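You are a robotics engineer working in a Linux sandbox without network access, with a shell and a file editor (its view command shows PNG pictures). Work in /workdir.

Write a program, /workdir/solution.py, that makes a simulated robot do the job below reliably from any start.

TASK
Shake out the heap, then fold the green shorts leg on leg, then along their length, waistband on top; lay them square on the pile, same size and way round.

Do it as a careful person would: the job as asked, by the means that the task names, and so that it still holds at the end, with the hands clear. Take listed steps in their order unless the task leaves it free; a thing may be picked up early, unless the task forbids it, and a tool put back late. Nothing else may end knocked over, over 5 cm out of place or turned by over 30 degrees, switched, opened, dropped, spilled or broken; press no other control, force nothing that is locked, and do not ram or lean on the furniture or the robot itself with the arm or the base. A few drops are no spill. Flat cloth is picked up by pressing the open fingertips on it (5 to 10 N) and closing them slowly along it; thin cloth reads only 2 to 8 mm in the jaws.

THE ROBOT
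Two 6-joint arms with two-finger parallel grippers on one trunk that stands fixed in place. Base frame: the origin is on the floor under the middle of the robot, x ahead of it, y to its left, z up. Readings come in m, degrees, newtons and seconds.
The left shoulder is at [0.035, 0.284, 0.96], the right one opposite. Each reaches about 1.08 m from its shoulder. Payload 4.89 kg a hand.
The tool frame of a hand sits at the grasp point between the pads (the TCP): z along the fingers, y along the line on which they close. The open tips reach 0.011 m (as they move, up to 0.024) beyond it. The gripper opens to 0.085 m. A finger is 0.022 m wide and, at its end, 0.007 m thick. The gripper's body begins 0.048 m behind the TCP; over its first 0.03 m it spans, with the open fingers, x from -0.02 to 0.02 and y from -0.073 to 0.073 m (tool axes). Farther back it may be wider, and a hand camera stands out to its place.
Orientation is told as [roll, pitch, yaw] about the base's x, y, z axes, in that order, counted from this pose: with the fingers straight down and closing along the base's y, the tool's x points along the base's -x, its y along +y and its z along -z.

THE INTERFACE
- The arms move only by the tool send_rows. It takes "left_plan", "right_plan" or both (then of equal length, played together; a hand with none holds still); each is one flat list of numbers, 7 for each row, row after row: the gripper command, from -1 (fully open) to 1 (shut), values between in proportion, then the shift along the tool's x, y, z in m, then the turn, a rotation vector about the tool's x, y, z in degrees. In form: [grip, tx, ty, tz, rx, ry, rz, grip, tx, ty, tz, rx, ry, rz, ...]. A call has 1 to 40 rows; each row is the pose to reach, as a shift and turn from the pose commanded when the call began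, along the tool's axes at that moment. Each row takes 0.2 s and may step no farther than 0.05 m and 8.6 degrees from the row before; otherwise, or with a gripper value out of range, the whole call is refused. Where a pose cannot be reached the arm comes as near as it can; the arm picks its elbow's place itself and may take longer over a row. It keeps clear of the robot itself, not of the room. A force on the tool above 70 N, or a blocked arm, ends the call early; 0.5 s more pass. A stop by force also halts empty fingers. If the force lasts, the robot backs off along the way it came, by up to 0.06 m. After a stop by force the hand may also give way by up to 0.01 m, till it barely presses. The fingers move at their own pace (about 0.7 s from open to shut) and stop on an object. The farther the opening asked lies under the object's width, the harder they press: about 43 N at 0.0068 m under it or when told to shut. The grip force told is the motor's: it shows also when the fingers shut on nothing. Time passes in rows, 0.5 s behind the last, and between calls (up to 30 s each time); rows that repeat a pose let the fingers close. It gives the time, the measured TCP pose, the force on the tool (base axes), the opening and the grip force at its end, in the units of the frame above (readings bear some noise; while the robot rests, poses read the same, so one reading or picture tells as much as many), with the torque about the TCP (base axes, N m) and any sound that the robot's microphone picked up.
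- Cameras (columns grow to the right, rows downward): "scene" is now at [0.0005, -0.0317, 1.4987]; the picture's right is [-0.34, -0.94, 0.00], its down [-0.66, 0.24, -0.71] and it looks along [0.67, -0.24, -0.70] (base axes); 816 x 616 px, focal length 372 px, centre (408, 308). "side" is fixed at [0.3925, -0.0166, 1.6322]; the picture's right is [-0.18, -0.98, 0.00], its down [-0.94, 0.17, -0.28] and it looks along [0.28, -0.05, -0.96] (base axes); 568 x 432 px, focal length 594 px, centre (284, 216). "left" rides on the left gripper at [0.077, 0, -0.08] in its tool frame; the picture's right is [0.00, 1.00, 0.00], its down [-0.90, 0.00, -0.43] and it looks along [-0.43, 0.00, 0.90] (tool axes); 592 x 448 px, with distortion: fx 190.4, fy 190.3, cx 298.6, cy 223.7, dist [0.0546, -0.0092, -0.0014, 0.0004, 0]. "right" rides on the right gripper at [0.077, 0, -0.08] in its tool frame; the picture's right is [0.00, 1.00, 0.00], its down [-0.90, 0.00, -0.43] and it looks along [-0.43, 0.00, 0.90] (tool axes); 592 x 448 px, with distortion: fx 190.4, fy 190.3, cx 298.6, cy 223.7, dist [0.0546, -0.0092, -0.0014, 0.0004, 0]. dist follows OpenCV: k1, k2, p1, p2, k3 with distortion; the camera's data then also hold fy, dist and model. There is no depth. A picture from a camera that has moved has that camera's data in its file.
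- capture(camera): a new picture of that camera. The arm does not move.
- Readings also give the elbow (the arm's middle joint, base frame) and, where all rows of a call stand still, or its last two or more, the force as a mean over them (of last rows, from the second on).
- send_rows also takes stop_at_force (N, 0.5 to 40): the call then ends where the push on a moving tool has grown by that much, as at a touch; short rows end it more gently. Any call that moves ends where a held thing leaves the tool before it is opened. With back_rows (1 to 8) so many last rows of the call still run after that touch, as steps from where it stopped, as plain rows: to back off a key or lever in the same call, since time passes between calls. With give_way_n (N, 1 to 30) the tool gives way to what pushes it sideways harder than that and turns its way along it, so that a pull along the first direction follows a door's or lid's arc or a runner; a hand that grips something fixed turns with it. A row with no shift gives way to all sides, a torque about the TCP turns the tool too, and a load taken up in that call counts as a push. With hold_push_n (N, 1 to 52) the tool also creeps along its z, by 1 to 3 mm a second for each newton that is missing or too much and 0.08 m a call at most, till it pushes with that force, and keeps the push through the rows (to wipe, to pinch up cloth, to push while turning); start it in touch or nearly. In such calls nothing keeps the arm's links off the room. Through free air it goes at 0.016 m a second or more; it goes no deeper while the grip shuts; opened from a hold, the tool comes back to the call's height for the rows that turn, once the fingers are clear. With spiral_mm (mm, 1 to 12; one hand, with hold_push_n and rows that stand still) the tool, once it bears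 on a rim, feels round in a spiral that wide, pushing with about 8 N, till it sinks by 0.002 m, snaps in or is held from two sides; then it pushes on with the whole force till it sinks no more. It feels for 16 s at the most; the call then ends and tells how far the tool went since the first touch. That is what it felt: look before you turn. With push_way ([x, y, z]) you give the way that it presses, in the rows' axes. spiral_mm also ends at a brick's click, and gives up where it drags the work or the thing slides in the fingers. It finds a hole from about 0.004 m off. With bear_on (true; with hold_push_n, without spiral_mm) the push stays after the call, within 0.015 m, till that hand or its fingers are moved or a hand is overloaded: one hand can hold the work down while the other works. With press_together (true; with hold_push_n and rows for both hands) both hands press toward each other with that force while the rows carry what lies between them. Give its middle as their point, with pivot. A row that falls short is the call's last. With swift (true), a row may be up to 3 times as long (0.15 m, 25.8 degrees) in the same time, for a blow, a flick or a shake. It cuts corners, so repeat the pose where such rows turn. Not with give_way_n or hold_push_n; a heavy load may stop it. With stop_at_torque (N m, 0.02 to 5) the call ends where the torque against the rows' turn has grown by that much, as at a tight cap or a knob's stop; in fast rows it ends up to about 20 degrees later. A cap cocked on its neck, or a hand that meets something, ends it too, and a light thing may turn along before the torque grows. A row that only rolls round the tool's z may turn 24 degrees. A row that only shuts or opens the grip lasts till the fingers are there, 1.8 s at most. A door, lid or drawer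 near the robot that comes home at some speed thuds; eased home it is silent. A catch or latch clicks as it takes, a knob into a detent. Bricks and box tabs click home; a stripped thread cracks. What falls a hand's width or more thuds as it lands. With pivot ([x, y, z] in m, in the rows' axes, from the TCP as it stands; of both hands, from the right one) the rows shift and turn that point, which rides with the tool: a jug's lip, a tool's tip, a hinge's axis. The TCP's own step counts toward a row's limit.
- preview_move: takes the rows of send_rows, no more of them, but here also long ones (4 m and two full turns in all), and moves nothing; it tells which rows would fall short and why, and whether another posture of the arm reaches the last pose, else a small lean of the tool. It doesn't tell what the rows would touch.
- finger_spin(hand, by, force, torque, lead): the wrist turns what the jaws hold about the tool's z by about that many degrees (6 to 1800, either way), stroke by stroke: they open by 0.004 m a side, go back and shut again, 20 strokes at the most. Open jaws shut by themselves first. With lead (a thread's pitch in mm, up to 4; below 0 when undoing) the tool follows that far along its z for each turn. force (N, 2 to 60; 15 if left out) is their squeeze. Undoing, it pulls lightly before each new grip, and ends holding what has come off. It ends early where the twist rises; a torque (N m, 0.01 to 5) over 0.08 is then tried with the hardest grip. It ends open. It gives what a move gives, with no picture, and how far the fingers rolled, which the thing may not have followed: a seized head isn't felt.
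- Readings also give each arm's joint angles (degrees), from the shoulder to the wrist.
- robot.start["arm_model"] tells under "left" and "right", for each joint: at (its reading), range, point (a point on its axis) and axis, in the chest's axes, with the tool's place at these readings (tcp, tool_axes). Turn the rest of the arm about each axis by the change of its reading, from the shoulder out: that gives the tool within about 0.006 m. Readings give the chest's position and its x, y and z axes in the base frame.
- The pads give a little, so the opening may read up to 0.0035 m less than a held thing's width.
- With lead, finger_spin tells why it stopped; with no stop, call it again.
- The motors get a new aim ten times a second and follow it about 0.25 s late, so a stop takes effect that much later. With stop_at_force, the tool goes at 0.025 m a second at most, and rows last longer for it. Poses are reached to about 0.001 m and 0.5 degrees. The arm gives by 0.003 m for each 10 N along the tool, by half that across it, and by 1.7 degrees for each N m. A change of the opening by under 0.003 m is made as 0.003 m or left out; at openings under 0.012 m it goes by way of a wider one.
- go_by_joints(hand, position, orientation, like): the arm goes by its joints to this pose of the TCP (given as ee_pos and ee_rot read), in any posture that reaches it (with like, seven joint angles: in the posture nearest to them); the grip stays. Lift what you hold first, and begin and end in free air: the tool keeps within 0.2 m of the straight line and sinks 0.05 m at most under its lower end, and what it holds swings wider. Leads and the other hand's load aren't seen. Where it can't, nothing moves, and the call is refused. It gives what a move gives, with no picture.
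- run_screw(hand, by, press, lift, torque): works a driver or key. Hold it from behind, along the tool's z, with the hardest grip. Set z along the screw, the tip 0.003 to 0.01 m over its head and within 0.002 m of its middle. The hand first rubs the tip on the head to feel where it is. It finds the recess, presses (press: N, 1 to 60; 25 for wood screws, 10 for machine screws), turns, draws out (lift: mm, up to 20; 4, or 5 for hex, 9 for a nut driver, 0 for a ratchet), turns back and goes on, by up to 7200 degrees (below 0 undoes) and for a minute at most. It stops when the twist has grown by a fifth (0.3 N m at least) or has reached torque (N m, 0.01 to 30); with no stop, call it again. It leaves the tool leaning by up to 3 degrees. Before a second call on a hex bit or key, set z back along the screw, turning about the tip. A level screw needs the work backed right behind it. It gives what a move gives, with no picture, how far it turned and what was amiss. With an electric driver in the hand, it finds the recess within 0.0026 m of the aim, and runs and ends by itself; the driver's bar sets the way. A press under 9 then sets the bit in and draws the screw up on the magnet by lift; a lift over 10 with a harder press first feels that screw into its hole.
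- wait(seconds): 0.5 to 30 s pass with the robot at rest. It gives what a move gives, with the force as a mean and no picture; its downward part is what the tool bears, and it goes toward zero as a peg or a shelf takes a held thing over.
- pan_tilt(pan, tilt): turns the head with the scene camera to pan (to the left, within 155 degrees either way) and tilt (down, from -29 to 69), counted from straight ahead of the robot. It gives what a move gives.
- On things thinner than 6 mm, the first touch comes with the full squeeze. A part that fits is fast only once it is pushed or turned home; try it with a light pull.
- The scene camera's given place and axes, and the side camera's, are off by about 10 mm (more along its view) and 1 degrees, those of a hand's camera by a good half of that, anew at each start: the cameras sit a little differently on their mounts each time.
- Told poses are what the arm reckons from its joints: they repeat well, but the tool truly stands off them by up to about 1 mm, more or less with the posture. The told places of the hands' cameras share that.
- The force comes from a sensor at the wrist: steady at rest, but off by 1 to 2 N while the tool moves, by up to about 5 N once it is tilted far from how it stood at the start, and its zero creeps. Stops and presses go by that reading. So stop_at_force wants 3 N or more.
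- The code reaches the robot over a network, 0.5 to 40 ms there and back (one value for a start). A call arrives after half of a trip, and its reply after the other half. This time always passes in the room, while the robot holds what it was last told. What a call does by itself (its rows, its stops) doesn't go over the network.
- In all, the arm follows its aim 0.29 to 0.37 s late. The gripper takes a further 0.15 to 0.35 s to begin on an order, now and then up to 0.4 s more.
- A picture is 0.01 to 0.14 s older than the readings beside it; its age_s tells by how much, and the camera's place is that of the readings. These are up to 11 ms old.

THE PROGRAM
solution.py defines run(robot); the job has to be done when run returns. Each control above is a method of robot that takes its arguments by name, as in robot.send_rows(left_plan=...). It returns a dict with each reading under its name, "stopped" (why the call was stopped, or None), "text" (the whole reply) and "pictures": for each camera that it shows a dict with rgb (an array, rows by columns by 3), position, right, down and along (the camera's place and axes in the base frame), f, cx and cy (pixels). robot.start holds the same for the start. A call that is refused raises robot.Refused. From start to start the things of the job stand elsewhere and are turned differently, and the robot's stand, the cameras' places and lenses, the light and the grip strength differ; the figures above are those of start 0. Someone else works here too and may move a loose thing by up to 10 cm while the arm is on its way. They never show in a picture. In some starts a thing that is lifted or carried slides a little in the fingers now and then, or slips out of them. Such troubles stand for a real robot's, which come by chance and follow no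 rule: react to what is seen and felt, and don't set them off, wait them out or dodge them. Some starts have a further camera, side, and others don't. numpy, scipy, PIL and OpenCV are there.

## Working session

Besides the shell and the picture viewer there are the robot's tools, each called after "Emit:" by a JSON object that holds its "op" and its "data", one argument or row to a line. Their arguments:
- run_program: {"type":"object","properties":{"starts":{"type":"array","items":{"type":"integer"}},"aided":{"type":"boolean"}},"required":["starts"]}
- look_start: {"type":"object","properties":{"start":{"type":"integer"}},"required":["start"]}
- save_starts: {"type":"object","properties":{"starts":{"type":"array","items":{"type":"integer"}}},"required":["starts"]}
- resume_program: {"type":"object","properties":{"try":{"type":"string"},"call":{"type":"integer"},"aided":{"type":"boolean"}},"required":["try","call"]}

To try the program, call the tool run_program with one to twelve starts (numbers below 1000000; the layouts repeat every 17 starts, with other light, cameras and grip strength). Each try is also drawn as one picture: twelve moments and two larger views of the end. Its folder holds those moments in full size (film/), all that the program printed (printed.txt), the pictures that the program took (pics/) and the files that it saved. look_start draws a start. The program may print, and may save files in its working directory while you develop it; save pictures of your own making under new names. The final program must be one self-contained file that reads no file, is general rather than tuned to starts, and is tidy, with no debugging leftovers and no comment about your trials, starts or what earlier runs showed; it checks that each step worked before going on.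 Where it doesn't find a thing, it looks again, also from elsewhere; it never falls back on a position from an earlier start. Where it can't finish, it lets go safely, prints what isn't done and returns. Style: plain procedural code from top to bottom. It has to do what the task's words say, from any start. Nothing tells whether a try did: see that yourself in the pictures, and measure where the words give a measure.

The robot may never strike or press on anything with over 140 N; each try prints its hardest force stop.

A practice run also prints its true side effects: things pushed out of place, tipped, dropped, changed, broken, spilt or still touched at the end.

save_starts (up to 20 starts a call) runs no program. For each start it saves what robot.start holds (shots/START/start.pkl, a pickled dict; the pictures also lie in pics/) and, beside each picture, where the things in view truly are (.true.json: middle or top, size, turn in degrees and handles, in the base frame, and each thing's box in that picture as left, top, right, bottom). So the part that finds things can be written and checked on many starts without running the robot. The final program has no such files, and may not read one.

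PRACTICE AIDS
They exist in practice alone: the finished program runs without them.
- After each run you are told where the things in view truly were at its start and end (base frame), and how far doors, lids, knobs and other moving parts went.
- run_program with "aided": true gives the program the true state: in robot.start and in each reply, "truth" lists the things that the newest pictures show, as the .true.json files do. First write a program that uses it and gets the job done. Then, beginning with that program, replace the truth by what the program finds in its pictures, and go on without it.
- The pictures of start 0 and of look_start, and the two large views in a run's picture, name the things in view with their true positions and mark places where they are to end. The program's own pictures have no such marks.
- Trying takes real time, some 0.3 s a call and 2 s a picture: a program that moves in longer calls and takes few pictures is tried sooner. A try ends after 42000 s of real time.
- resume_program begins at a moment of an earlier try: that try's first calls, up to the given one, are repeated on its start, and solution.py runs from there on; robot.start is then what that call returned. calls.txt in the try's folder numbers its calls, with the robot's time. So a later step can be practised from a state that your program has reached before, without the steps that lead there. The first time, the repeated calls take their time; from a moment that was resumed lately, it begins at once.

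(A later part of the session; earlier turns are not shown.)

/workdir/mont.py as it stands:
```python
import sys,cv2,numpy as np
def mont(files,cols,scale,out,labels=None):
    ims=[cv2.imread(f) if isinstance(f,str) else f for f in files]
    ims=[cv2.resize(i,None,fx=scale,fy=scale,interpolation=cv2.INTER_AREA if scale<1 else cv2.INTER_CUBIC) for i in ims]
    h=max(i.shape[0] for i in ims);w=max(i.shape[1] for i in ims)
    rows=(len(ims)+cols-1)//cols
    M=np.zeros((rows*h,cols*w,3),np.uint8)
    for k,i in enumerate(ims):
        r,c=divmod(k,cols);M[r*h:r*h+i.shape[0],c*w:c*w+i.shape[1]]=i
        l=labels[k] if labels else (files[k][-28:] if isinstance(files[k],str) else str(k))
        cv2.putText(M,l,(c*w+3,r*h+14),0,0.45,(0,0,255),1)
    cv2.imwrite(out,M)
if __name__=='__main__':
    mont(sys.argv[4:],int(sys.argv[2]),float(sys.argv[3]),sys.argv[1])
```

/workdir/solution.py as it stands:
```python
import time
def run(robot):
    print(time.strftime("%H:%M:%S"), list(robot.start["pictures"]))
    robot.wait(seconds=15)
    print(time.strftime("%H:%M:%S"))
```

```bash
cd /workdir; cat src/c_fold.py
```

```text
# ---------------------------------------------------------------- handling cloth

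def pinch_pose(h, xy, closing, yaw_near, opening, thickness=0.004, tilt=0.0, lean=(0, 0)):
    """Open fingertips just over cloth at xy, to close along the given angle.

    With tilt, the finger ahead in that direction stands higher than the other.
    """
    yaw = wrap(closing - 90, yaw_near, 180)
    pose = reachable(h, xy, 0.02, yaw, np.add(lean, tilt * way(closing)), way(yaw), 30)
    R = axes(pose)
    height = thickness + 0.011 * abs(R[2, 0]) + (opening / 2 + 0.007) * abs(R[2, 1])
    pose[:3] = np.r_[xy, S["table"] + height] - R[:, 2] * tip_length(opening)
    return pose


def pinch(poses, opening):
    """Presses the open fingertips on the cloth and closes them slowly; wider again where they catch nothing."""
    go(with_other({h: moved(h, pose, [0, 0, 0.1]) for h, pose in poses.items()}), opening={h: opening for h in poses})
    empty = list(poses)
    for gap in (opening, opening + 0.012, min(opening + 0.024, OPEN)):
        go({h: poses[h] + [0, 0, 0.02, 0, 0, 0] for h in empty}, {h: poses[h] for h in empty}, opening={h: gap for h in empty})
        log("at")  #dev
        play({h: [(pose_of(h), row) for row in (gap, gap, gap, gap / 2, 0)] for h in empty}, hold_push_n=7)
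        log("pinched")  #dev
        empty = [h for h in poses if width(h) < 0.0008]
        if not empty:
            S["holding"] |= set(poses)
            return
        go(shifted(empty, [0, 0, 0.02]), opening={h: gap for h in empty})
    release({h: [0, 0, 0.02] for h in poses})
    raise Trouble("the fingers catch no cloth")


def release(back, opening=0.035):
    """Opens a little and draws the hands out of the cloth, by hand along the given shift, then upward."""
    set_jaws(list(back), opening)
    out = {h: moved(h, pose_of(h), shift) for h, shift in back.items()}
    go(out, {h: moved(h, pose, [0, 0, 0.13]) for h, pose in out.items()})
    log("released")  #dev


def shake(hands, depth, times):
    low, high = shifted(hands, [0, 0, -depth]), shifted(hands, [0, 0, 0])
    play({h: [(pose[h], 0) for pose in (low, low, high, high) * times] for h in hands}, swift=True)
    log("shaken")  #dev


def between_hands():
    return pose_of("left")[:3] - pose_of("right")[:3]


def stretch(longest, step):
    """Parts the hands step by step till the cloth between them is just taut; returns their distance."""
    def pull():
        return np.subtract(S["reading"]["right_force"], S["reading"]["left_force"]) @ unit(between_hands()) / 2

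    slack = min(pull(), 2.0)
    while pull() - slack < 2.5 and np.linalg.norm(between_hands()) < longest:
        go({h: pose_of(h) + np.r_[step / 2 * SIDE[h] * unit(between_hands()), 0, 0, 0] for h in HANDS})
    log("stretched %.3f %.1f" % (np.linalg.norm(between_hands()), pull() - slack))  #dev
    return np.linalg.norm(between_hands()) - 0.001 * max(pull() - slack, 0) - step / 3


def pair(frame, u, span, height, yaw=90, lean=15):
    """Both hands side by side across a frame; the fingers point a little along it, and inward when they are close."""
    inward = np.clip((0.29 - span) / 0.007, 0, 22)
    return {h: reachable(h, to_base(frame, [u, SIDE[h] * span / 2]), height, frame[2] - yaw * SIDE[h],
                         lean * way(frame[2]) + inward * way(frame[2] - 90 * SIDE[h])) for h in HANDS}


def held_frame():
    """The frame between the two hands, with the left one on its left, and their distance."""
    line = between_hands()[:2]
    return np.r_[pose_of("left")[:2] - line / 2, heading(line) - 90], np.linalg.norm(line)


def turning(start, end):
    """Frames from start to end, at most 30 degrees apart."""
    end = np.r_[end[:2], wrap(end[2], start[2])]
    return np.linspace(start, end, int(abs(end[2] - start[2]) // 30) + 2)[1:]


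def let_go():
    """Puts down whatever is still held, over the free table, and clears the hands."""
    if len(S["holding"]) == 2:
        set_jaws(["right"], 0.05)
    idle = [h for h in HANDS if h not in S["holding"]]
    set_jaws(idle, 0.05)
    go({h: reachable(h, pose_of(h)[:2] + [0, 0.05 * SIDE[h]], max(pose_of(h)[2] - S["table"], 0.2), pose_of(h)[3]) for h in idle},
       {h: parked(h) for h in idle})
    for h in list(S["holding"]):
        yaw = pose_of(h)[3]
        go({h: reachable(h, S["work"] - [0, 0.1 * SIDE[h]], max(pose_of(h)[2] - S["table"], 0.4), yaw)},
           {h: reachable(h, S["work"] + [0, 0.12 * SIDE[h]], 0.12, yaw)})
        release({h: [0, 0, 0.05]}, OPEN)
        S["shorts"] = S["work"]


# ---------------------------------------------------------------- shaking out

def shorts_in(picture, xy, half=0.55, step=0.0025):
    """The outline of the shorts in a picture, or None."""
    rings = [ring for ring in outlines(without_pile(picture), xy, S["table"] + 0.006, half, step)
             if edge_distance(ring.mean(0)) > -0.03]
    return rings[0] if rings else None


def see_shorts(distance=0.6, yaw=0.0):
    """A picture of the shorts on the table and their outline."""
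    for xy in (S["shorts"], S["work"], S["work"] + [-0.15, -0.15], S["work"] + [0.1, 0.3]):
        for _ in range(2):
            picture = look(xy, distance, yaw)
            ring = shorts_in(picture, xy)
            if ring is None or area(ring) < 0.015:
                break
            S["shorts"] = (ring.max(0) + ring.min(0)) / 2
            if np.linalg.norm(S["shorts"] - xy) < 0.09:
                return picture, ring
            xy = S["shorts"]
        else:
            return picture, ring
    raise Trouble("the shorts are not seen")


def take_tip(ring, score, h=None, ahead=None):
    """Pinches the tip of an outline that has the best score among those that lie free and within reach."""
    reach = np.min([np.linalg.norm(ring - BASE[hand], axis=1) for hand in ([h] if h else HANDS)], 0)
    score = score - 3 * np.maximum(0.01 - free_distance(ring), 0) - 3 * np.maximum(reach - 0.93, 0)
    index = np.argmax(score - 3 * np.maximum(0.1 - wall_distance(ring), 0))
    tip = ring[index]
    inward = unit(ring[np.arange(index - 14, index + 15) % len(ring)].mean(0) - tip)
    h = h or nearer_hand(tip)
    across = heading(inward) if ahead is None else ahead + np.clip(wrap(heading(inward) - ahead), -40, 40)
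    S["tips"].append(tip)
    pinch({h: pinch_pose(h, tip + 0.03 * inward, across + 90, bearing(h, tip) if ahead is None else ahead, 0.05, 0.006)}, 0.05)
    return h


def hanging_length(h):
    """About how far the cloth hangs down from a hand, as the head sees it."""
    picture = without_pile(take("scene"))
    hand = pose_of(h)[:3]
    ahead = unit(hand[:2] - picture["position"][:2])
    side, drop = np.meshgrid(np.arange(-0.2, 0.2, 0.005), np.arange(0, 0.8, 0.005))
    plane = np.concatenate([hand[:2] + side[..., None] * [-ahead[1], ahead[0]], hand[2] - drop[..., None]], -1)
    pixels = project(picture, plane).astype(np.float32)
    mask = (cv2.remap(picture["green"], pixels[..., 0], pixels[..., 1], cv2.INTER_LINEAR) > 0.5).astype(np.uint8)
    count, labels = cv2.connectedComponents(cv2.morphologyEx(mask, cv2.MORPH_CLOSE, np.ones((7, 3), np.uint8)))
    sizes = np.bincount(labels[drop < 0.4], minlength=count + 1)[1:]
    if sizes.max() < 60:
        raise Trouble("no cloth is seen hanging from the %s hand" % h)
    return float(np.clip(drop[labels == 1 + np.argmax(sizes)].max(), 0.3, 0.68))


def take_lowest_point(h):
    """Shakes the shorts from one hand, trails their lowest point on the table and takes it with the other."""
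    other, away = OTHER[h], 90 * SIDE[h]
    frame = best_place([(-0.1, 0, 0.03), (0.03, 0.1, 0.03), (0.03, -0.1, 0.03), (0.3, 0, 0)],
                       [(other, -0.05, 0, 0.9), (h, -0.03, 0, 0.9), (h, 0.35, 0, 0.9)], away + np.arange(-30, 31, 15), away)
    yaw, top = -50 * SIDE[h], to_base(frame, [-0.03, 0])
    go({h: reachable(h, (pose_of(h)[:2] + top) / 2, 0.35, (pose_of(h)[3] + yaw) / 2), other: parked(other)},
       {h: reachable(h, top, 0.78, yaw)}, opening={other: OPEN})
    shake([h], 0.1, 2)
    length = hanging_length(h)
    log("hang %.3f" % length)  #dev
    go({h: reachable(h, top, length, yaw)},
       {h: reachable(h, to_base(frame, [0.34, 0]), max(length - 0.25, 0.1), yaw, -20 * way(frame[2])),
        other: reachable(other, to_base(frame, [0.04, 0]), 0.27, frame[2])})
    for _ in range(3):
        ring = shorts_in(take(other), to_base(frame, [0.1, 0]), 0.35)
        height = pose_of(h)[2] - S["table"]
        if ring is not None and (height < 0.13 or to_frame(frame, ring)[:, 0].min() < to_frame(frame, pose_of(h)[:2])[0] - 0.2):
            return take_tip(ring, -to_frame(frame, ring)[:, 0], other, frame[2])
        go({h: moved(h, pose_of(h), np.r_[0.07 * way(frame[2]), -min(0.12, height - 0.08)])})
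    raise Trouble("the trailing end is not seen")


def spread():
    """Shakes the shorts between the hands and lays them down, their lowest part toward the robot."""
    span = min(np.linalg.norm(between_hands()) + 0.01, 0.5)
    spots = [(u, side * v, 0.0) for u, v in ((0.04, 0.19), (0.2, 0.23), (0.42, 0.2)) for side in (1, -1)]
    hands = [(h, u, SIDE[h] * 0.23, 1.03) for h in HANDS for u in (0, 0.43)]
    frame = best_place(spots, hands, np.arange(-45, 46, 5))
    go(pair(frame, 0.12, span, 0.56, 55))
    shake(HANDS, 0.08, 1)
    take("scene")  #dev
    go(pair(frame, 0, span, 0.46, 55), pair(frame, 0.33, span, 0.22, 55), pair(frame, 0.43, span - 0.02, 0.09, 55))
    log("spread")  #dev
    S["shorts"] = to_base(frame, [0.25, 0])
    return frame


def find_waist(picture, ring):
    """The waistband's edge from its left corner to its right one, or None.

    It is straight, has its seam as a thin dark line beside it and the body of the shorts behind it.
    """
    ahead, behind = np.roll(ring, -6, 0) - ring, ring - np.roll(ring, 6, 0)
    bend = wrap(heading(ahead.T) - heading(behind.T))
    inward = way(heading((ahead + behind).T) + 90).T
    depths = BAND + np.arange(-0.018, 0.0221, 0.002)
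    light = sample(picture, "light", ring[:, None] + inward[:, None] * depths[:, None], S["table"] + 0.005)
    light = sum(np.roll(light, k, 0) for k in range(-2, 3)) / 5
    dip = (np.minimum(light[:, :-6], light[:, 6:]) - light[:, 3:-3]).max(1)
    seam = np.clip((dip - 0.005) / 0.012, 0, 1)
    corners = np.nonzero((bend > 35) & (bend >= np.max([np.roll(bend, k) for k in range(-5, 6)], 0)))[0]
    best, waist = 0.8, None
    for first in corners:
        for last in corners:
            index = np.arange(first, last + 1 + len(ring) * (last < first)) % len(ring)
            edge = ring[index]
            chord = np.linalg.norm(edge[0] - edge[-1])
            if not 0.31 < chord < 0.42 or len(index) > chord / 0.004 * 1.2:
                continue
            frame = waist_frame(edge)
            crook = np.abs(to_frame(frame, edge)[:, 0]).max()
            body = to_base(frame, np.stack(np.meshgrid(np.arange(0.03, 0.12, 0.01), np.linspace(-0.45, 0.45, 20) * chord), -1))
            filled = sample(picture, "green", body, S["table"] + 0.005).mean()
            score = seam[index[6:-6]].mean() - 2 * abs(chord - 0.375) - 25 * max(crook - 0.035, 0) - 3 * (1 - filled)
            log("edge %.2f seam %.2f chord %.3f crook %.3f filled %.2f" % (score, seam[index[6:-6]].mean(), chord, crook, filled))  #dev
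            if score > best:
                best, waist = score, edge
    dev_waist(waist, best)  #dev
    return waist


def waist_frame(edge):
    """The frame between the corners of the waistband; u runs toward the legs."""
    return np.r_[(edge[0] + edge[-1]) / 2, heading(edge[0] - edge[-1]) - 90]


def see_waist(frame):
    """Looks closely where the waistband should lie; returns its edge, or None."""
    xy = to_base(frame, [0.03, 0])
    picture = look(xy, 0.33, frame[2])
    ring = shorts_in(picture, xy, 0.35, 0.002)
    return None if ring is None else find_waist(picture, ring)


def open_up():
    """Shakes out the heap and changes the hold from corner to corner until the waistband lies open; returns its edge.

    Held by both hems, the shorts lay their waistband down. Held otherwise, they lay down a corner, which is taken next.
    """
    ring = see_shorts()[1]
    log("see heap")  #dev
    tried = sum(np.linalg.norm(ring - tip, axis=1) < 0.04 for tip in S["tips"])
    h = take_tip(ring, np.linalg.norm(ring - ring.mean(0), axis=1) - 0.2 * tried)
    for _ in range(3):
        h = take_lowest_point(h)
        if np.linalg.norm(between_hands()) > 0.41:
            break
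        set_jaws([OTHER[h]], OPEN)
    else:
        raise Trouble("the shorts stay bunched")
    for _ in range(4):
        frame = spread()
        ring = shorts_in(take("scene"), S["shorts"])
        uv = np.array([[0.1, 0]]) if ring is None else to_frame(frame, ring)
        low = uv[uv[:, 0] < uv[:, 0].min() + 0.1].mean(0)
        h = "left" if low[1] > 0 else "right"
        release({h: np.r_[0.03 * way(frame[2] + 90 * SIDE[h]), 0.04]}, OPEN)
        xy = to_base(frame, [low[0], low[1] / 2])
        picture = look(xy, 0.36, frame[2], h)
        ring = shorts_in(picture, xy, 0.4, 0.002)
        log("see spread")  #dev
        if ring is None:
            raise Trouble("the spread shorts are not seen")
        edge = find_waist(picture, ring)
        if edge is not None:
            release({OTHER[h]: [0, 0, 0.04]}, OPEN)
            return edge
        take_tip(ring, -to_frame(frame, ring)[:, 0], h, frame[2])
    raise Trouble("the waistband does not show")


def corner_spots(edge, along, inward):
    """By hand: a spot near that corner of the waistband, and the angle from the edge into the cloth there."""
    spots = {}
    for h, points in zip(HANDS, (edge, edge[::-1])):
        angle = heading(points[16] - points[3]) + 90 * SIDE[h]
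        spots[h] = points[round(along / 0.004)] + inward * way(angle), angle
    return spots


def free_corners(edge):
    """If a corner of the waistband lies on the pile or at the table's edge, draws the shorts aside by the other."""
    for _ in range(3):
        spots = corner_spots(edge, 0.024, 0.024)
        room = {h: free_distance(xy) for h, (xy, _) in spots.items()}
        h = max(HANDS, key=room.get)
        if room[OTHER[h]] > 0.014:
            return edge
        frame = waist_frame(edge)
        shift = (0.06 - room[OTHER[h]]) * unit(way(frame[2] + 90 * SIDE[h]) + unit(S["work"] - spots[OTHER[h]][0]))
        pinch({h: pinch_pose(h, *spots[h], frame[2] - 90 * SIDE[h], 0.045)}, 0.045)
        go({h: moved(h, pose_of(h), [0, 0, 0.01])}, {h: moved(h, pose_of(h), np.r_[shift, 0.01])}, step=0.03)
        release({h: [0, 0, 0.02]})
        log("drawn aside")  #dev
        edge = see_waist(frame + np.r_[shift, 0])
        if edge is None:
            break
    raise Trouble("the waistband's corners do not lie free")


def lay_flat(edge):
    """Takes the waistband by both corners, shakes the shorts and lays them out, the legs away from the robot."""
    edge = free_corners(edge)
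    start = waist_frame(edge)
    pinch({h: pinch_pose(h, *spot, start[2] - 90 * SIDE[h], 0.045) for h, spot in corner_spots(edge, 0.024, 0.026).items()}, 0.045)
    spots = [(u, side * v, margin) for u, v, margin in ((0, 0.2, 0.04), (0.27, 0.27, -0.03), (0.47, 0.27, -0.03)) for side in (1, -1)]
    frame = best_place(spots, [(h, u, SIDE[h] * 0.17, 1.05) for h in HANDS for u in (0, 0.45)], np.arange(-45, 46, 5))
    far = max([0.42] + [u for u in (0.45, 0.48, 0.51, 0.53)
                        if all(np.linalg.norm(to_base(frame, [u, SIDE[h] * 0.17]) - BASE[h]) < 1.06 for h in HANDS)])
    start, span = held_frame()
    marks = turning(start, np.r_[to_base(frame, [0.3, 0]), frame[2]])
    go(shifted(HANDS, [0, 0, 0.04]), *[pair(mark, 0, span, 0.2 + 0.42 * (k + 1) / len(marks)) for k, mark in enumerate(marks)])
    span = stretch(2 * WAIST - 0.03, 0.01)
    go(pair(frame, 0.3, span, 0.62))
    shake(HANDS, 0.12, 2)
    take("scene")  #dev
    go(pair(frame, far, span, 0.48), pair(frame, 0.24, span, 0.25, lean=25), pair(frame, 0.06, span, 0.07, lean=40),
       pair(frame, 0.01, span, 0.028, lean=40))
    release({h: np.r_[-0.035 * way(frame[2]), 0.02] for h in HANDS})
    S["shorts"] = to_base(frame, [LENGTH / 2, 0])
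    return frame


def shake_out():
    """Leaves the shorts spread flat, and returns the edge of their waistband."""
    edge = open_up()
    for _ in range(3):
        frame = lay_flat(edge)
        ring = see_shorts(0.6, frame[2])[1]
        log("see flat %.3f" % area(ring))  #dev
        edge = see_waist(frame)
        if edge is None:
            break
        if area(ring) > 0.185:
            return edge
    raise Trouble("the shorts do not lie flat")


# ---------------------------------------------------------------- folding

def crossings(points, axis, value):
    """Where an outline crosses the line on which one coordinate has this value: the other one, sorted."""
    side = points[:, axis] > value
    found = np.sort(points[side != np.roll(side, 1), 1 - axis])
    if not len(found):
        raise Trouble("the shorts do not lie as expected")
    return found


def fold_leg_on_leg(edge):
    """Turns the left half over onto the right one, by its corner of the waistband."""
    edge = free_corners(edge)
    frame = waist_frame(edge)
    start = corner_spots(edge, 0.032, 0.02)["left"][0]
    end = corner_spots(edge, 0.044, 0.02)["right"][0]
    h = min(HANDS, key=lambda h: max(abs(np.linalg.norm(xy - BASE[h]) - 0.65) for xy in (start, end)))
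    pinch({h: pinch_pose(h, start, frame[2] + 90, frame[2], 0.05)}, 0.05)
    yaw = pose_of(h)[3]
    go(*[{h: reachable(h, start + share * (end - start), height, yaw, roll * way(frame[2] + 90))}
         for share, height, roll in ((0.08, 0.08, 0), (0.3, 0.16, 0), (0.6, 0.17, 10), (0.9, 0.09, 25), (1, 0.05, 35), (1, 0.03, 35))],
       step=0.035)
    release({h: np.r_[0.03 * way(frame[2] - 90), 0.025]})
    xy = to_base(frame, [0.08, -WAIST / 2])
    ring = shorts_in(look(xy, 0.33, frame[2]), xy, 0.35, 0.002)
    if ring is None:
        raise Trouble("the folded waistband is not seen")
    uv = to_frame(frame, ring)
    tops = [crossings(uv, 1, v)[0] for v in (-0.15, -0.05)]
    frame = np.r_[to_base(frame, [np.mean(tops), -0.1]), frame[2] - np.degrees(np.arctan2(tops[1] - tops[0], 0.1))]
    sides = crossings(to_frame(frame, ring), 0, 0.02)[[0, -1]]
    log("see half %s" % sides.round(3))  #dev
    take("scene")  #dev
    if not WAIST - 0.03 < np.ptp(sides) < WAIST + 0.04:
        raise Trouble("the halves of the waistband do not lie on each other")
    return np.r_[to_base(frame, [0, sides.mean()]), frame[2]], np.ptp(sides)


def pinch_across(frame, span, inset, opening, thickness, tilt=0.0):
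    """Pinches with both hands, side by side, the edge that runs across a frame."""
    poses = pair(frame, 0, span, 0.02, lean=0)
    pinch({h: pinch_pose(h, to_base(frame, [inset, SIDE[h] * span / 2]), frame[2], poses[h][3], opening, thickness, tilt, poses[h][4:])
           for h in HANDS}, opening)


def fold_in_length(band, breadth):
    """Lets the legs hang against each other from the waistband, lays them down and the waistband over them."""
    inset, opening, tilt = {"m": (0.03, 0.05, 0), "o": (0.022, 0.05, 0), "e": (0.016, 0.055, 5)}[S["variant"][0]]  #dev
    slant = np.radians(8) * ("t" in S["variant"])  #dev
    span = breadth - 0.056
    pinch_across(band, span, inset, opening, 0.004 if tilt else 0.008, tilt)
    here, S["pile"] = S["pile"], pile_in_reach()
    spots = [(u, v, 0.0) for u in (0, 0.14, 0.28) for v in (0.1, -0.21)]
    hands = [(h, u, 0, 0.93) for h in HANDS for u in (-0.16, 0.28)]
    frame = best_place(spots, hands, np.arange(-45, 46, 5), S["pile"][2] / 2)
    S["pile"] = here

    def hanging(height):
        """The hold is slanted so that the wide legs hang under it."""
        poses = pair(np.r_[to_base(frame, [0, -LENGTH * slant]), frame[2]], 0.28, span, height, lean=0)
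        return {h: poses[h] + [0, 0, SIDE[h] * span / 2 * slant, 0, 0, 0] for h in HANDS}

    go(pair(band, 0.03, span, 0.08, lean=0), pair(band, 0.15, span, 0.3, lean=0), hanging(0.62))
    shake(HANDS, 0.1, 2)
    take("scene"), log("hung")  #dev
    go(hanging(0.49), pair(frame, -0.16, span, 0.165, lean=20), step=0.04)
    take("scene"), log("legs laid")  #dev
    end = SIZE[0] - inset
    go(*[pair(frame, u, span, height, lean=lean) for u, height, lean in
         ((-0.06, 0.22, 10), (0.05, 0.22, 0), (0.17, 0.14, -15), (end - 0.01, 0.06, -30), (end, 0.04, -35))], step=0.035)
    release({h: np.r_[0.035 * way(frame[2]), 0.025] for h in HANDS})
    return np.r_[to_base(frame, [0, WAIST / 2]), frame[2]]


def see_pack(frame):
    """The frame of the folded shorts and their outline in it."""
    S["shorts"] = to_base(frame, MIDDLE)
    ring = see_shorts(0.42, frame[2])[1]
    frame, error = match(ring, PACK, [frame[2]])
    uv = to_frame(frame, ring)
    log("see pack error %.4f size %s" % (error, np.ptp(uv, axis=0).round(3)))  #dev
    take("scene")  #dev
    if error > 0.03:
        raise Trouble("the shorts are not folded neatly")
    return frame, uv


# ---------------------------------------------------------------- stacking

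def push_spot(frame, aim):
    """Where a push toward aim meets the board's edge, and the angle that faces this edge."""
    push = unit(to_frame(frame, aim) - MIDDLE)
    axis = np.argmax(np.abs(push) / BOARD)
    return to_base(frame, MIDDLE - push * (BOARD[axis] + 0.004) / abs(push[axis])), frame[2] + heading(np.eye(2)[axis] * push)


def pile_in_reach():
    """The nearest place for the pile at which both hands reach over all of it without meeting."""
    for distance in np.arange(0, 0.32, 0.02):
        for angle in range(-120, -69, 10):
            frame = S["pile"] + np.r_[distance * way(S["pile"][2] + angle), 0]
            if np.linalg.norm(to_base(frame, [SIZE[0] + 0.01, -0.255]) - BASE["right"]) > 1.04:
                continue
            if distance > 0 and (edge_distance(to_base(frame, MIDDLE + BOARD * [[-1, -1], [-1, 1]])).min() < -0.06
                                 or np.linalg.norm(push_spot(S["pile"], to_base(frame, MIDDLE))[0] - BASE["left"]) > 1):
                continue
            last = pair(np.r_[to_base(frame, [0, -HIP / 2]), frame[2]], -0.03, 0.24, 0.08, lean=30)
            if arm_gap(last) > 0.02 and all(pose[4:] @ way(frame[2]) > 5 for pose in last.values()):
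                return frame
    raise Trouble("the pile is out of reach")


def slide_pile(aim, within, height=PILE_HEIGHT):
    """Pushes the board at its edge with shut fingers until the pile's middle is at aim."""
    h = "left"
    for _ in range(3):
        middle = to_base(S["pile"], MIDDLE)
        if np.linalg.norm(aim - middle) < within:
            return
        touch, facing = push_spot(S["pile"], aim)
        poses = []
        for xy in (touch - 0.03 * unit(aim - middle), touch + aim - middle):
            pose = reachable(h, xy, 0.027, facing, 4 * way(facing), way(facing + 90), 30)
            pose[:3] = np.r_[xy, S["table"] + 0.004] - axes(pose)[:, 2] * tip_length(0)
            poses.append(pose)
        go(with_other({h: moved(h, poses[0], [0, 0, 0.14])}), opening={h: 0})
        go({h: poses[0] + [0, 0, 0.02, 0, 0, 0]}, {h: poses[0]})
        log("at")  #dev
        go({h: poses[1]}, step=0.02)
        log("pushed %s" % (aim - middle).round(3))  #dev
        back = poses[1] - np.r_[0.03 * way(facing), 0, 0, 0, 0]
        go({h: back}, {h: moved(h, back, [0, 0, 0.15])})
        S["pile"] = S["pile"] + np.r_[aim - middle, 0]
        look_at_pile(height)
    if np.linalg.norm(aim - to_base(S["pile"], MIDDLE)) > within:
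        raise Trouble("the pile does not slide")


def stack(frame, uv):
    """Lifts the pack by both ends of its second fold and lays it on the pile."""
    tops = [crossings(uv, 1, v)[0] for v in (-0.23, -0.06)]
    sides = crossings(uv, 0, np.mean(tops) + 0.03)[[0, -1]]
    fold = np.r_[to_base(frame, [np.mean(tops), sides.mean()]), frame[2] - np.degrees(np.arctan2(tops[1] - tops[0], 0.17))]
    inset, opening, thickness, tilt = {"p": (0.035, 0.055, 0.014, 0), "s": (0.02, 0.06, 0.002, 12)}[S["variant"][1]]  #dev
    span = np.ptp(sides) - 0.05
    pinch_across(fold, span, inset, opening, thickness, tilt)
    go(pair(fold, 0.08, span, 0.14), pair(fold, 0.2, span, 0.35, lean=0), step=0.035)
    span = stretch(HIP - 0.045, 0.006)
    take("scene"), take("left"), log("pack up")  #dev
    pile = np.r_[to_base(S["pile"], [0, -HIP / 2 - 0.005]), S["pile"][2]]
    go(pair(pile, 0.27, span, PILE_HEIGHT + 0.32, lean=0), step=0.035)
    take("scene"), take("left"), log("over pile")  #dev
    go(*[pair(pile, u, span, PILE_HEIGHT + height, lean=lean) for u, height, lean in
         ((0.295, 0.28, 15), (0.15, 0.15, 25), (0.04, 0.06, 30), (0.015, 0.032, 30))], step=0.03)
    log("on pile")  #dev
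    release({h: np.r_[-0.04 * way(pile[2]), 0.02] for h in HANDS}, 0.045)


# ---------------------------------------------------------------- the job

def fold_and_stack():
    band, breadth = fold_leg_on_leg(shake_out())
    frame, uv = see_pack(fold_in_length(band, breadth))
    look_at_pile()
    home = to_base(S["pile"], MIDDLE)
    slide_pile(to_base(pile_in_reach(), MIDDLE), 0.015)
    stack(frame, uv)
    look_at_pile(PILE_HEIGHT + 0.01)
    take("scene"), log("see stacked")  #dev
    slide_pile(home, 0.02, PILE_HEIGHT + 0.01)
    log("end")  #dev


def run(robot):
    S.update(robot=robot, reading=robot.start, holding=set(), wood={}, tips=[], opening={h: OPEN for h in HANDS})
    dev_begin()  #dev
    try:
        survey()
        for _ in range(S["rounds"]):
            try:
                fold_and_stack()
                return
            except Trouble as trouble:
                log("trouble %s" % trouble)  #dev
                if S["reading"]["time"] > 170: raise  #dev
                let_go()
        raise Trouble("too many tries")
    except Trouble as trouble:
        print("Not done:", trouble)
```

```bash
cd /workdir; ls runs runs/* | head -80; cat mock2.py; cat pl.py sn.py
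```

```text
runs:
002_start3
003_start3
004_start3
005_start15
005_start3
005_start4
005_start8
006_start0
006_start1
006_start11
006_start15
006_start2
006_start3
006_start4
006_start5
006_start6
006_start7
006_start8
006_start9
007_start19
007_start27
007_start29
007_start30
007_start31
007_start33
008_start0
008_start1
008_start10
008_start12
008_start13
008_start14
008_start16
008_start2
008_start3
008_start4
008_start5
008_start7
009_start0
009_start12
009_start13
009_start14
009_start15
009_start6
010_start0
010_start1
010_start10
010_start12
010_start13
010_start14
010_start16
010_start2
010_start3
010_start4
010_start5
010_start7
011_start0
012_start6

runs/002_start3:
pics

runs/003_start3:
calls.txt
film
film.png
pics
printed.txt
snap_01_left_pile.pkl
solution.py

runs/004_start3:
calls.txt
film
film.png
pics
printed.txt
snap_01_left_pile.pkl
snap_02_left_pile2.pkl
snap_03_right_heap.pkl
"""Kinematic stand-in with drawn pictures: checks crashes, row limits, reach, arm gap."""
import sys,copy,pickle,glob,importlib,io,os,collections
import numpy as np,cv2
from scipy.spatial.transform import Rotation as Rot
sys.path.insert(0,'/workdir')
import solution as so
from solution import S,to_base,way
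RUN={0:'006_start0',1:'006_start1',2:'006_start2',3:'006_start3',4:'006_start4',5:'006_start5',6:'006_start6',7:'006_start7',8:'006_start8',9:'006_start9',10:'007_start27',11:'006_start11',12:'007_start29',13:'007_start30',14:'007_start31',15:'006_start15',16:'007_start33'}
FLAT=np.array([[0,.195],[0,-.195],[.275,-.27],[.475,-.265],[.475,-.018],[.29,0],[.475,.018],[.475,.265],[.275,.27]])
HEAP=np.array([[-.13,0],[-.02,-.13],[.11,-.08],[.06,.12],[-.05,.07]])
u,v=np.meshgrid(np.arange(592),np.arange(448))
RAYS=cv2.undistortPoints(np.stack([u,v],-1).reshape(-1,1,2).astype(np.float32),np.array([[190.4,0,298.6],[0,190.3,223.7],[0,0,1]]),np.array([0.0546,-0.0092,-0.0014,0.0004,0])).reshape(448,592,2)
class Mock:
    class Refused(Exception): pass
    def __init__(s,i):
        s.start=pickle.load(open(f'/workdir/shots/{i}/start.pkl','rb'))
        s.r=copy.deepcopy(s.start); s.r['pictures']={};s.calls=0;s.stage='survey';s.bad=collections.defaultdict(float)
        s.real=[pickle.load(open(glob.glob(f'/workdir/runs/{RUN[i]}/snap_0%d_*'%k)[0],'rb')) for k in (1,2,3)]
        s.shape=None;s.seam=None
    def send_rows(s,left_plan=None,right_plan=None,swift=False,**kw):
        s.calls+=1;s.r['stopped']=None
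        for h,pl in (('left',left_plan),('right',right_plan)):
            if pl is None: continue
            a=np.reshape(pl,(-1,7));assert 1<=len(a)<=40
            p0=np.array(s.r[h+'_ee_pos']);R0=Rot.from_euler('xyz',s.r[h+'_ee_rot'],degrees=True).as_matrix()@so.DOWN;lp,lR=p0,R0
            for row in a:
                assert -1<=row[0]<=1
                p=p0+R0@row[1:4];R=R0@Rot.from_rotvec(row[4:],degrees=True).as_matrix();k=3 if swift else 1
                assert np.linalg.norm(p-lp)<=0.05*k and np.degrees(Rot.from_matrix(lR.T@R).magnitude())<=8.6*k,(s.stage,np.linalg.norm(p-lp))
                lp,lR=p,R
                if 'stop_at_force' in kw and p[2]<.752: p[2]=.751;s.r['stopped']='force'
                s.r[h+'_ee_pos']=list(p.round(4));s.r[h+'_ee_rot']=list(Rot.from_matrix(R@so.DOWN).as_euler('xyz',degrees=True).round(1))
                old=S['reading'];S['reading']=s.r;ps=so.pose_of(h);room=so.posture(h,ps)[0];S['reading']=old
                if room<-.004 and room<s.bad.get((s.stage,h),(0,))[0]: s.bad[s.stage,h]=(round(float(room),3),ps.round(2).tolist())
                if s.r['stopped']: break
            s.r[h+'_gripper_width']=max((1-row[0])/2*0.085,0.004)
        s.r['time']+=len(a)*0.2+0.5
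        return copy.deepcopy(s.r)
    def pan_tilt(s,pan,tilt): return copy.deepcopy(s.r)
    def capture(s,camera):
        if s.real: return {'pictures':{camera:s.real.pop(0)}}
        if camera=='scene':
            p=dict(s.start['pictures']['left']);p.update(position=np.array([0,0,1.5]),right=np.array([0,-1.,0]),down=np.array([-.707,0,-.707]),along=np.array([.707,0,-.707]))
        else:
            R=Rot.from_euler('xyz',s.r[camera+'_ee_rot'],degrees=True).as_matrix()@so.DOWN
            p=dict(s.start['pictures'][camera]);p.update(position=np.array(s.r[camera+'_ee_pos'])+R@[.077,0,-.08],right=R@[0,1,0],down=R@[-.9026,0,-.4305],along=R@[-.4305,0,.9026])
        d=p['along']+RAYS[...,:1]*p['right']+RAYS[...,1:]*p['down'];d[...,2]=np.minimum(d[...,2],-1e-3)
        im=np.zeros((448,592,3),np.float32)+[200,170,118]
        for poly,z,seam in ((s.shape,.746,s.seam),(to_base(s.pile,so.PACK),.78,None)):
            if poly is None: continue
            xy=p['position'][:2]+d[...,:2]*((z-p['position'][2])/d[...,2:])
            m=np.zeros((2000,2000),np.float32);px=lambda q:((q+[0,1])*1000).round().astype(np.int32)
            cv2.fillPoly(m,[px(poly)],1);k=np.ones_like(m)
            if seam is not None: cv2.line(k,*map(tuple,px(seam).tolist()),.85,3)
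            q=((xy+[0,1])*1000).astype(np.float32)
            a=cv2.remap(m,q[...,0],q[...,1],1)[...,None];im=im*(1-a)+a*np.array([70,115,80])*cv2.remap(k,q[...,0],q[...,1],1)[...,None]
        p['rgb']=im.astype(np.uint8)
        return {'pictures':{camera:p}}
COL={'spread':(200,200,200),'lay_flat':(0,160,0),'fold_leg_on_leg':(255,0,0),'fold_in_length':(255,0,255)};IMS=[]
HALF=np.array([[0,.0975],[0,-.0975],[.275,-.18],[.475,-.2],[.475,.055],[.29,.0975]])
def trial(i,variant,seed=0,verbose=False):
    importlib.reload(so);global S;S=so.S
    m=Mock(i);rng=np.random.default_rng(seed+100*i);last={'n':0};times=collections.Counter();shapes=[];piles=[]
    def log(t):
        if verbose or t.startswith(('trouble','gaps')): print('   ',m.stage,t[:300])
        if t.startswith('pushed'):
            m.pile=m.pile+np.r_[np.array(t[8:-1].split(),float),0];piles.append(m.pile.copy())
    so.log=log;so.keep=lambda *a:None;so.dev_begin=lambda:S.update(rounds=1,variant=variant);so.dev_waist=lambda e,r:e
    so.hanging_length=lambda h:0.6
    ft=so.find_things
    def find_things(*a):
        m.pile,heap=ft(*a);m.shape=heap+HEAP;return m.pile,heap
    so.find_things=find_things
    bp=so.best_place
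    def best_place(*a):
        f=bp(*a);last['f']=f.copy()
        if m.stage=='take_lowest_point': m.shape=to_base(f,[[-.03,0],[.1,-.07],[.25,-.05],[.25,.05],[.1,.07]]);m.seam=None
        elif verbose: print('    frame',m.stage,f.round(2))
        return f
    so.best_place=best_place
    def wrap(name,after):
        fn=getattr(so,name)
        def w(*a):
            old=m.stage;m.stage=name;t=m.r['time'];r=fn(*a);m.stage=old;times[name]+=round(m.r['time']-t)
            after(r)
            if name in COL: shapes.append((COL[name],m.shape))
            return r
        setattr(so,name,w)
    def spread(f):
        last['n']+=1
        if last['n']==1:
            side=rng.choice([-1,1]);m.shape=to_base(f,[[0,side*.15],[.12,side*.24],[.4,side*.2],[.4,-side*.2],[.2,-side*.15]]);m.seam=None;return
        f=np.r_[to_base(f,[rng.uniform(0,.1),rng.uniform(-.03,.03)]),f[2]+rng.uniform(-12,12)]
        m.shape=to_base(f,[[0,.19],[0,-.19],[.25,-.23],[.33,0],[.25,.23]]);m.seam=to_base(f,[[.034,.2],[.034,-.2]])
    def flat(f): m.shape=to_base(f,FLAT);m.seam=to_base(f,[[.034,.2],[.034,-.2]]);last['flat']=f
    def pack(f): m.shape=to_base(f,so.PACK);m.seam=None
    rel=so.release
    def release(*a):
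        if m.stage=='fold_leg_on_leg': f=last['flat'];m.shape=to_base(np.r_[to_base(f,[0,-.0975]),f[2]],HALF);m.seam=None
        if m.stage=='stack': m.shape=None
        return rel(*a)
    so.release=release
    def none(r): pass
    for n,a in (('survey',none),('open_up',none),('take_lowest_point',none),('spread',spread),('lay_flat',flat),('fold_leg_on_leg',none),('fold_in_length',pack),('slide_pile',none),('stack',none)): wrap(n,a)
    m.stage='look'
    so.run(m)
    print(i,variant,'t',round(m.r['time']),'calls',m.calls,list(times.values()))
    for k,b in m.bad.items():
        if b[0]<-.015: print('      ',k,b)
    im=np.full((270,340,3),255,np.uint8);px=lambda q:np.c_[(1.0-q[:,1])*200,(1.35-q[:,0])*200].astype(np.int32)
    for n,o in S['edges']: cv2.polylines(im,[px(np.array([n*o+2*n[::-1]*[1,-1],n*o-2*n[::-1]*[1,-1]]))],False,(0,0,255))
    cv2.fillPoly(im,[px(to_base(S['pile'],so.PACK))],(0,100,0))
    for p in piles[:1]: cv2.polylines(im,[px(to_base(p,so.PACK))],True,(0,200,255))
    for c,q in shapes: cv2.polylines(im,[px(q)],True,c)
    for h in so.HANDS: cv2.circle(im,tuple(px(so.BASE[h][None])[0].tolist()),200,(150,200,200))
    cv2.putText(im,str(i),(5,15),0,.5,(0,0,0));IMS.append(im)
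if __name__=='__main__':
    for i in map(int,sys.argv[1].split(',')):
        for vv in sys.argv[2].split(','): trial(i,vv,int(sys.argv[3]) if len(sys.argv)>3 else 0,len(sys.argv)>4)
    from mont import mont
    mont(IMS,5,1,'tmp/a.png')
import sys,re
# pl.py run starts : one line of events per start
for s in sys.argv[2].split(','):
    out=[];L=open(f'runs/{sys.argv[1]}_start{s}/log.txt').read().split('\n')
    for i,l in enumerate(L):
        m=re.match(r'\[(.*)\] real (\d+) t ([\d.]+).*?w ([\d.-]+).*w ([\d.-]+)',l)
        if m:
            t=m[1];o=re.search(r'open ([\d.]+)',L[i+1])
            if t in('at','shaken','released') or t.startswith(('survey','touched','edge','gaps')):continue
            if t=='pinched': t='P(%.0f,%.0f)'%(float(m[4])*1e3,float(m[5])*1e3)
            if t.startswith('close'): t=t[:10]
            if t.startswith('see'): t='\n   %s t%.0f #%s %s'%(t,float(m[3]),n,o[1] if o else '')
            out.append(t.replace('the tool','').replace('  ',' ')[:70]);real=m[2]
        elif l.startswith('    snap'): n=l.split()[1]
    print('==',s,'real',real,'; '.join(out))
import sys,glob,pickle,cv2,numpy as np
from mont import mont
# sn.py cols scale run start:n,n,n ...
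cols,scale,run=int(sys.argv[1]),float(sys.argv[2]),sys.argv[3]
ims=[];lab=[]
for a in sys.argv[4:]:
    s,ns=a.split(':')
    for n in ns.split(','):
        f=glob.glob(f'runs/{run}_start{s}/snap_{int(n):02d}_*.pkl')[0]
        p=pickle.load(open(f,'rb'));im=p['rgb'][...,::-1].copy()
        if im.shape[1]>700: im=cv2.resize(im,(592,448),interpolation=cv2.INTER_AREA)
        ims.append(im);lab.append(s+' '+f.split('snap_')[1][:-4])
mont(ims,cols,scale,'tmp/a.png',lab)
```

View /workdir/start0/pics/000_scene.png

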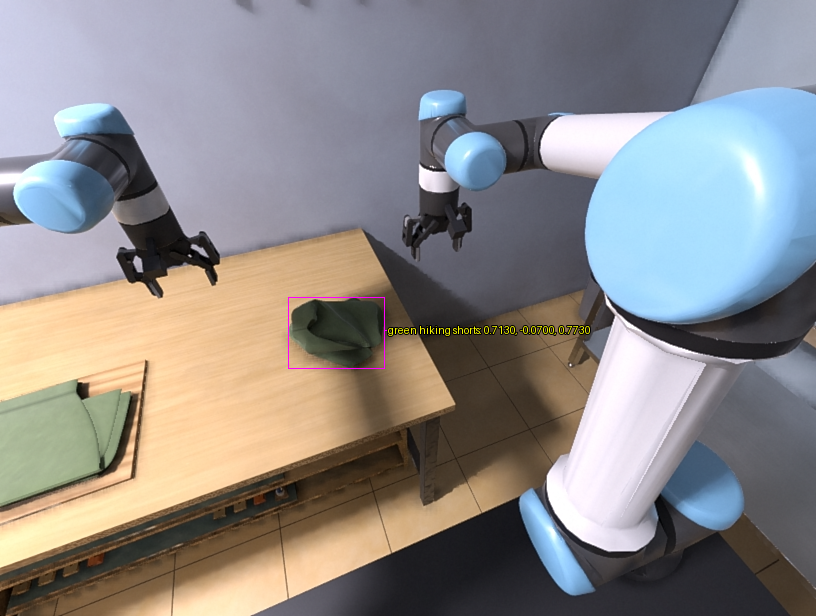

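```bash
cd /workdir; python pl.py 010 0,1,2,3,4,5,7,10,12,13,14,16 | cut -c1-260 | head -150
```

```text
== 0 real 5588 layout 0 variant mpt; stop stopped in row 2 (left hand): the force on changed by as much as ; pile [0.479 0.724 1.902] 0.0062; 
  see heap t24 #5 0.19; P(7,85); hang 0.680; P(6,7); spread; 
  see spread t72 #10 0.45; waist 1.00 error [0.015 0.011]; P(9,10); stretched 0.339 4.1; 
  see flat 0.227 t106 #12 0.92; waist 0.97 error [0.023 0.004]; P(5,35); 
  see half [-0.092 0.099] t127 #14 0.72; P(4,7); hung; legs laid; 
  see pack error 0.0158 size [0.287 0.346] t162 #18 0.3; pile [0.479 0.724 1.83 ] 0.0061; pushed [-0.057 -0.106]; pile [0.429 0.622 1.905] 0.0059; P(7,2); stretched 0.257 0.0; pack up; over pile; on pile; pile [0.422 0.629 2.14 ] 0.0100; 
  see stacked t205 #27 0.3; pushed [0.057 0.094]; pile [ 0.488 0.737 -0.595] 0.0098; end
== 1 real 6416 layout 1 variant ost; stop stopped in row 3 (left hand): the force on changed by as much as ; pile [ 0.572  0.715 -14.441] 0.0112; 
  see heap t23 #5 0.19; P(6,85); hang 0.555; P(4,8); hang 0.500; P(8,5); spread; 
  see spread t91 #12 0.65; waist 0.99 error [0.003 0.  ]; P(8,10); stretched 0.335 6.1; 
  see flat 0.213 t128 #14 0.91; waist 0.85 error [0.009 0.01 ]; P(7,35); 
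  see half [-0.079 0.094] t146 #16 0.68; P(4,6); hung; legs laid; 
  see pack error 0.0173 size [0.258 0.311] t181 #20 0.27; pile [ 0.573  0.715 -14.88 ] 0.0111; pushed [-0.042 -0.043]; pile [ 0.531  0.67 -15.543] 0.0110; P(12,4); stretched 0.239 1.2; pack up; over pile; on pile; pile [ 0.534  0.683 -15.296] 0.0102; 
  see stacked t227 #29 0.29; pushed [0.041 0.032]; pile [ 0.601  0.712 -22.238] 0.0105; end
== 2 real 8782 layout 2 variant ept; stop stopped in row 3 (right hand): the force on changed by as much as; pile [ 0.63  0.527 -7.409] 0.0058; 
  see heap t23 #5 0.19; P(7,85); hang 0.590; P(6,6); spread; 
  see spread t65 #10 0.29; no waist; P(2,6); spread; 
  see spread t91 #13 0.45; no waist; P(7,6); spread; 
  see spread t116 #16 0.26; no waist; P(5,6); spread; 
  see spread t142 #19 0.23; no waist; P(5,7); trouble the waistband does not show; 
  see heap t169 #21 0.32; P(5,85); hang 0.475; P(4,8); spread; 
  see spread t215 #26 0.28; no waist; P(4,7); spread; 
  see spread t241 #29 0.29; no waist; P(4,7); spread; 
  see spread t263 #32 0.42; no waist; P(4,5); spread; 
  see spread t286 #35 0.32; no waist; P(4,3); trouble the waistband does not show
== 3 real 7130 layout 3 variant ms; stop stopped in row 3 (left hand): the force on changed by as much as ; pile [ 0.497 0.53 11.136] 0.0084; 
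  see heap t26 #5 0.19; P(5,85); hang 0.665; P(5,12); hang 0.580; P(4,10); spread; 
  see spread t93 #13 0.5; no waist; P(4,4); spread; 
  see spread t118 #16 0.67; no waist; P(7,3); spread; 
  see spread t148 #19 0.49; no waist; P(6,3); spread; 
  see spread t177 #22 0.6; waist 0.99 error [0.01 0.008]; P(10,10); stretched 0.347 2.6; 
  see flat 0.220 t211 #24 0.9; waist 0.84 error [0.029 0.003]; P(35,7); 
  see half [-0.088 0.105] t231 #26 0.67; P(6,14); hung; legs laid; 
  see pack error 0.0370 size [0.258 0.247] t270 #31 0.21; trouble the shorts are not folded neatly
== 4 real 5799 layout 4 variant op; stop stopped in row 3 (left hand): the force on changed by as much as ; pile [ 0.412  0.7  -15.702] 0.0087; 
  see heap t25 #5 0.19; P(7,85); hang 0.545; P(6,6); spread; 
  see spread t74 #10 0.45; waist 0.87 error [0.014 0.008]; P(5,10); stretched 0.367 0.2; 
  see flat 0.142 t112 #12 0.59; no waist; trouble the shorts do not lie flat; 
  see heap t123 #14 0.59; P(4,50); hang 0.595; P(4,4); spread; 
  see spread t169 #19 0.72; waist 1.00 error [0.007 0.01 ]; P(10,6); stretched 0.345 5.5; 
  see flat 0.216 t206 #21 0.9; waist 0.96 error [0.007 0.009]; P(85,8); 
  see half [-0.066 0.089] t230 #23 0.7; trouble the halves of the waistband do not lie on each other
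== 5 real 6763 layout 5 variant es; stop stopped in row 2 (left hand): the force on changed by as much as ; pile [0.498 0.68 1.946] 0.0089; 
  see heap t22 #5 0.19; P(5,85); hang 0.660; P(5,6); stop stopped in row 12 (right hand): the held thing left ; the command; trouble the right hand has no cloth; 
  see heap t69 #10 0.31; P(11,85); hang 0.625; P(8,2); spread; 
  see spread t110 #15 0.45; waist 0.97 error [0.01 0.003]; P(3,5); stretched 0.342 6.3; 
  see flat 0.059 t149 #18 0.23; trouble the shorts do not lie flat; 
  see heap t159 #20 0.23; P(5,50); hang 0.560; P(4,4); spread; 
  see spread t201 #25 0.43; no waist; P(6,4); spread; 
  see spread t226 #28 0.62; waist 0.97 error [0.008 0.001]; P(5,5); stretched 0.341 5.6; 
  see flat 0.054 t259 #31 0.21; trouble the shorts do not lie flat
== 7 real 9000 layout 7 variant mst; stop stopped in row 2 (left hand): the force on changed by as much as ; pile [ 0.491 0.572 17.153] 0.0083; 
  see heap t22 #5 0.19; P(8,85); hang 0.535; P(6,5); spread; 
  see spread t67 #10 0.42; no waist; P(6,4); spread; 
  see spread t95 #13 0.4; no waist; P(5,4); spread; 
  see spread t119 #16 0.35; no waist; P(8,4); spread; 
  see spread t146 #19 0.29; no waist; P(5,4); trouble the waistband does not show; 
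  see heap t169 #21 0.23; P(6,50); hang 0.625; P(4,4); spread; 
  see spread t215 #26 0.54; no waist; P(3,3); spread; 
  see spread t237 #29 0.64; no waist; P(3,8); spread; 
  see spread t265 #32 0.49; no waist; P(3,3); spread; 
  see spread t286 #35 0.44; no waist; P(3,7); trouble the waistband does not show
== 10 real 7613 layout 10 variant opt; stop stopped in row 3 (right hand): the force on changed by as much as; pile [0.249 0.381 9.935] 0.0096; 
  see heap t29 #5 0.19; P(85,8); hang 0.680; P(4,4); spread; 
  see spread t75 #10 0.53; no waist; P(4,6); spread; 
  see spread t99 #13 0.48; no waist; P(4,5); spread; 
  see spread t122 #16 0.38; no waist; P(4,6); spread; 
  see spread t145 #19 0.36; no waist; P(4,4); trouble the waistband does not show; 
  see heap t172 #21 0.28; P(85,6); hang 0.560; P(4,5); spread; 
  see spread t216 #26 0.36; no waist; P(7,5); spread; 
  see spread t244 #29 0.49; no waist; P(50,5); trouble the left hand has no cloth
== 12 real 6523 layout 12 variant est; stop stopped in row 2 (right hand): the force on changed by as much as; pile [ 0.921  0.546 -28.817] 0.0070; 
  see heap t23 #5 0.18; P(85,7); hang 0.650; P(3,6); spread; 
  see spread t69 #10 0.64; waist 0.88 error [0.008 0.006]; P(6,10); stretched 0.338 8.4; 
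  see flat 0.215 t102 #12 0.93; waist 0.96 error [0.005 0.009]; P(35,7); 
  see half [-0.074 0.091] t120 #14 0.69; trouble the halves of the waistband do not lie on each other; 
  see heap t128 #17 0.69; P(3,85); hang 0.650; P(3,5); spread; 
  see spread t172 #22 0.56; no waist; P(2,3); spread; 
  see spread t194 #25 0.63; no waist; P(2,5); spread; 
  see spread t215 #28 0.56; no waist; P(2,3); spread; 
  see spread t238 #31 0.53; no waist; P(2,7); trouble the waistband does not show
== 13 real 7130 layout 13 variant mp; stop stopped in row 2 (left hand): the force on changed by as much as ; pile [ 0.376 0.919 -8.575] 0.0103; 
  see heap t24 #5 0.19; P(8,85); hang 0.600; P(7,6); hang 0.545; P(7,4); spread; 
  see spread t97 #12 0.54; no waist; P(6,5); spread; 
  see spread t125 #15 0.69; waist 0.98 error [0.009 0.007]; P(7,8); stretched 0.347 3.7; 
  see flat 0.213 t164 #17 0.91; waist 0.92 error [0.015 0.006]; P(8,35); 
  see half [-0.083 0.09 ] t183 #19 0.67; P(6,9); hung; legs laid; 
  see pack error 0.0208 size [0.266 0.382] t218 #23 0.31; pile [ 0.375 0.917 -8.27 ] 0.0103; pushed [-0.099 -0.126]; pile [ 0.276 0.793 -9.187] 0.0102; P(5,6); stretched 0.295 0.0; pack up; over pile; on pile; pile [ 0.327 0.777 -4.627] 0.0446; pile [ 0.33  0.
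  see stacked t266 #33 0.48; pushed [0.102 0.126]; pile [ 0.429 0.894 -6.644] 0.0447; pile [ 0.434 0.895 -6.479] 0.0481; end
== 14 real 9161 layout 14 variant os; stop stopped in row 2 (right hand): the force on changed by as much as; pile [0.627 0.665 7.757] 0.0082; 
  see heap t22 #5 0.19; P(10,85); hang 0.595; P(6,6); hang 0.545; P(3,5); spread; 
  see spread t88 #12 0.44; no waist; P(3,4); spread; 
  see spread t112 #15 0.53; no waist; P(3,6); spread; 
  see spread t140 #18 0.46; no waist; P(3,3); spread; 
  see spread t163 #21 0.42; no waist; P(3,8); trouble the waistband does not show; 
  see heap t187 #23 0.28; P(7,50); hang 0.620; P(6,7); spread; 
  see spread t237 #28 0.54; no waist; P(6,3); spread; 
  see spread t262 #31 0.6; no waist; P(6,5); spread; 
  see spread t288 #34 0.44; no waist; P(6,5); spread; 
  see spread t314 #37 0.34; no waist; P(6,9); trouble the waistband does not show
== 16 real 6691 layout 16 variant ep; stop stopped in row 3 (left hand): the force on changed by as much as ; pile [ 0.635 0.714 -8.199] 0.0094; 
  see heap t22 #5 0.19; P(6,85); hang 0.630; P(5,7); hang 0.590; P(8,4); spread; 
  see spread t90 #12 0.57; no waist; P(4,4); spread; 
  see spread t116 #15 0.7; waist 0.99 error [0.017 0.014]; P(8,5); stretched 0.330 3.6; 
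  see flat 0.197 t148 #17 0.83; waist 0.88 error [0.021 0.014]; P(7,35); 
  see half [-0.087 0.105] t170 #19 0.63; P(6,10); hung; legs laid; 
  see pack error 0.0147 size [0.326 0.305] t206 #23 0.33; pile [ 0.634 0.714 -8.149] 0.0094; pushed [-0.05 -0.152]; pile [ 0.589 0.568 -7.8 ] 0.0094; P(7,4); stretched 0.244 0.0; pack up; over pile; on pile; pile [ 0.59  0.575 -4.472] 0.0135; 
  see stacked t252 #32 0.38; pushed [0.033 0.131]; pile [ 0.628 0.728 -4.233] 0.0136; pushed [-0.006 -0.023]; pile [ 0.628 0.728 -4.413] 0.0133; pushed [-0.006 -0.023]; pile [ 0.627 0.726 -4.498] 0.0129; trouble the pile does not slide
```

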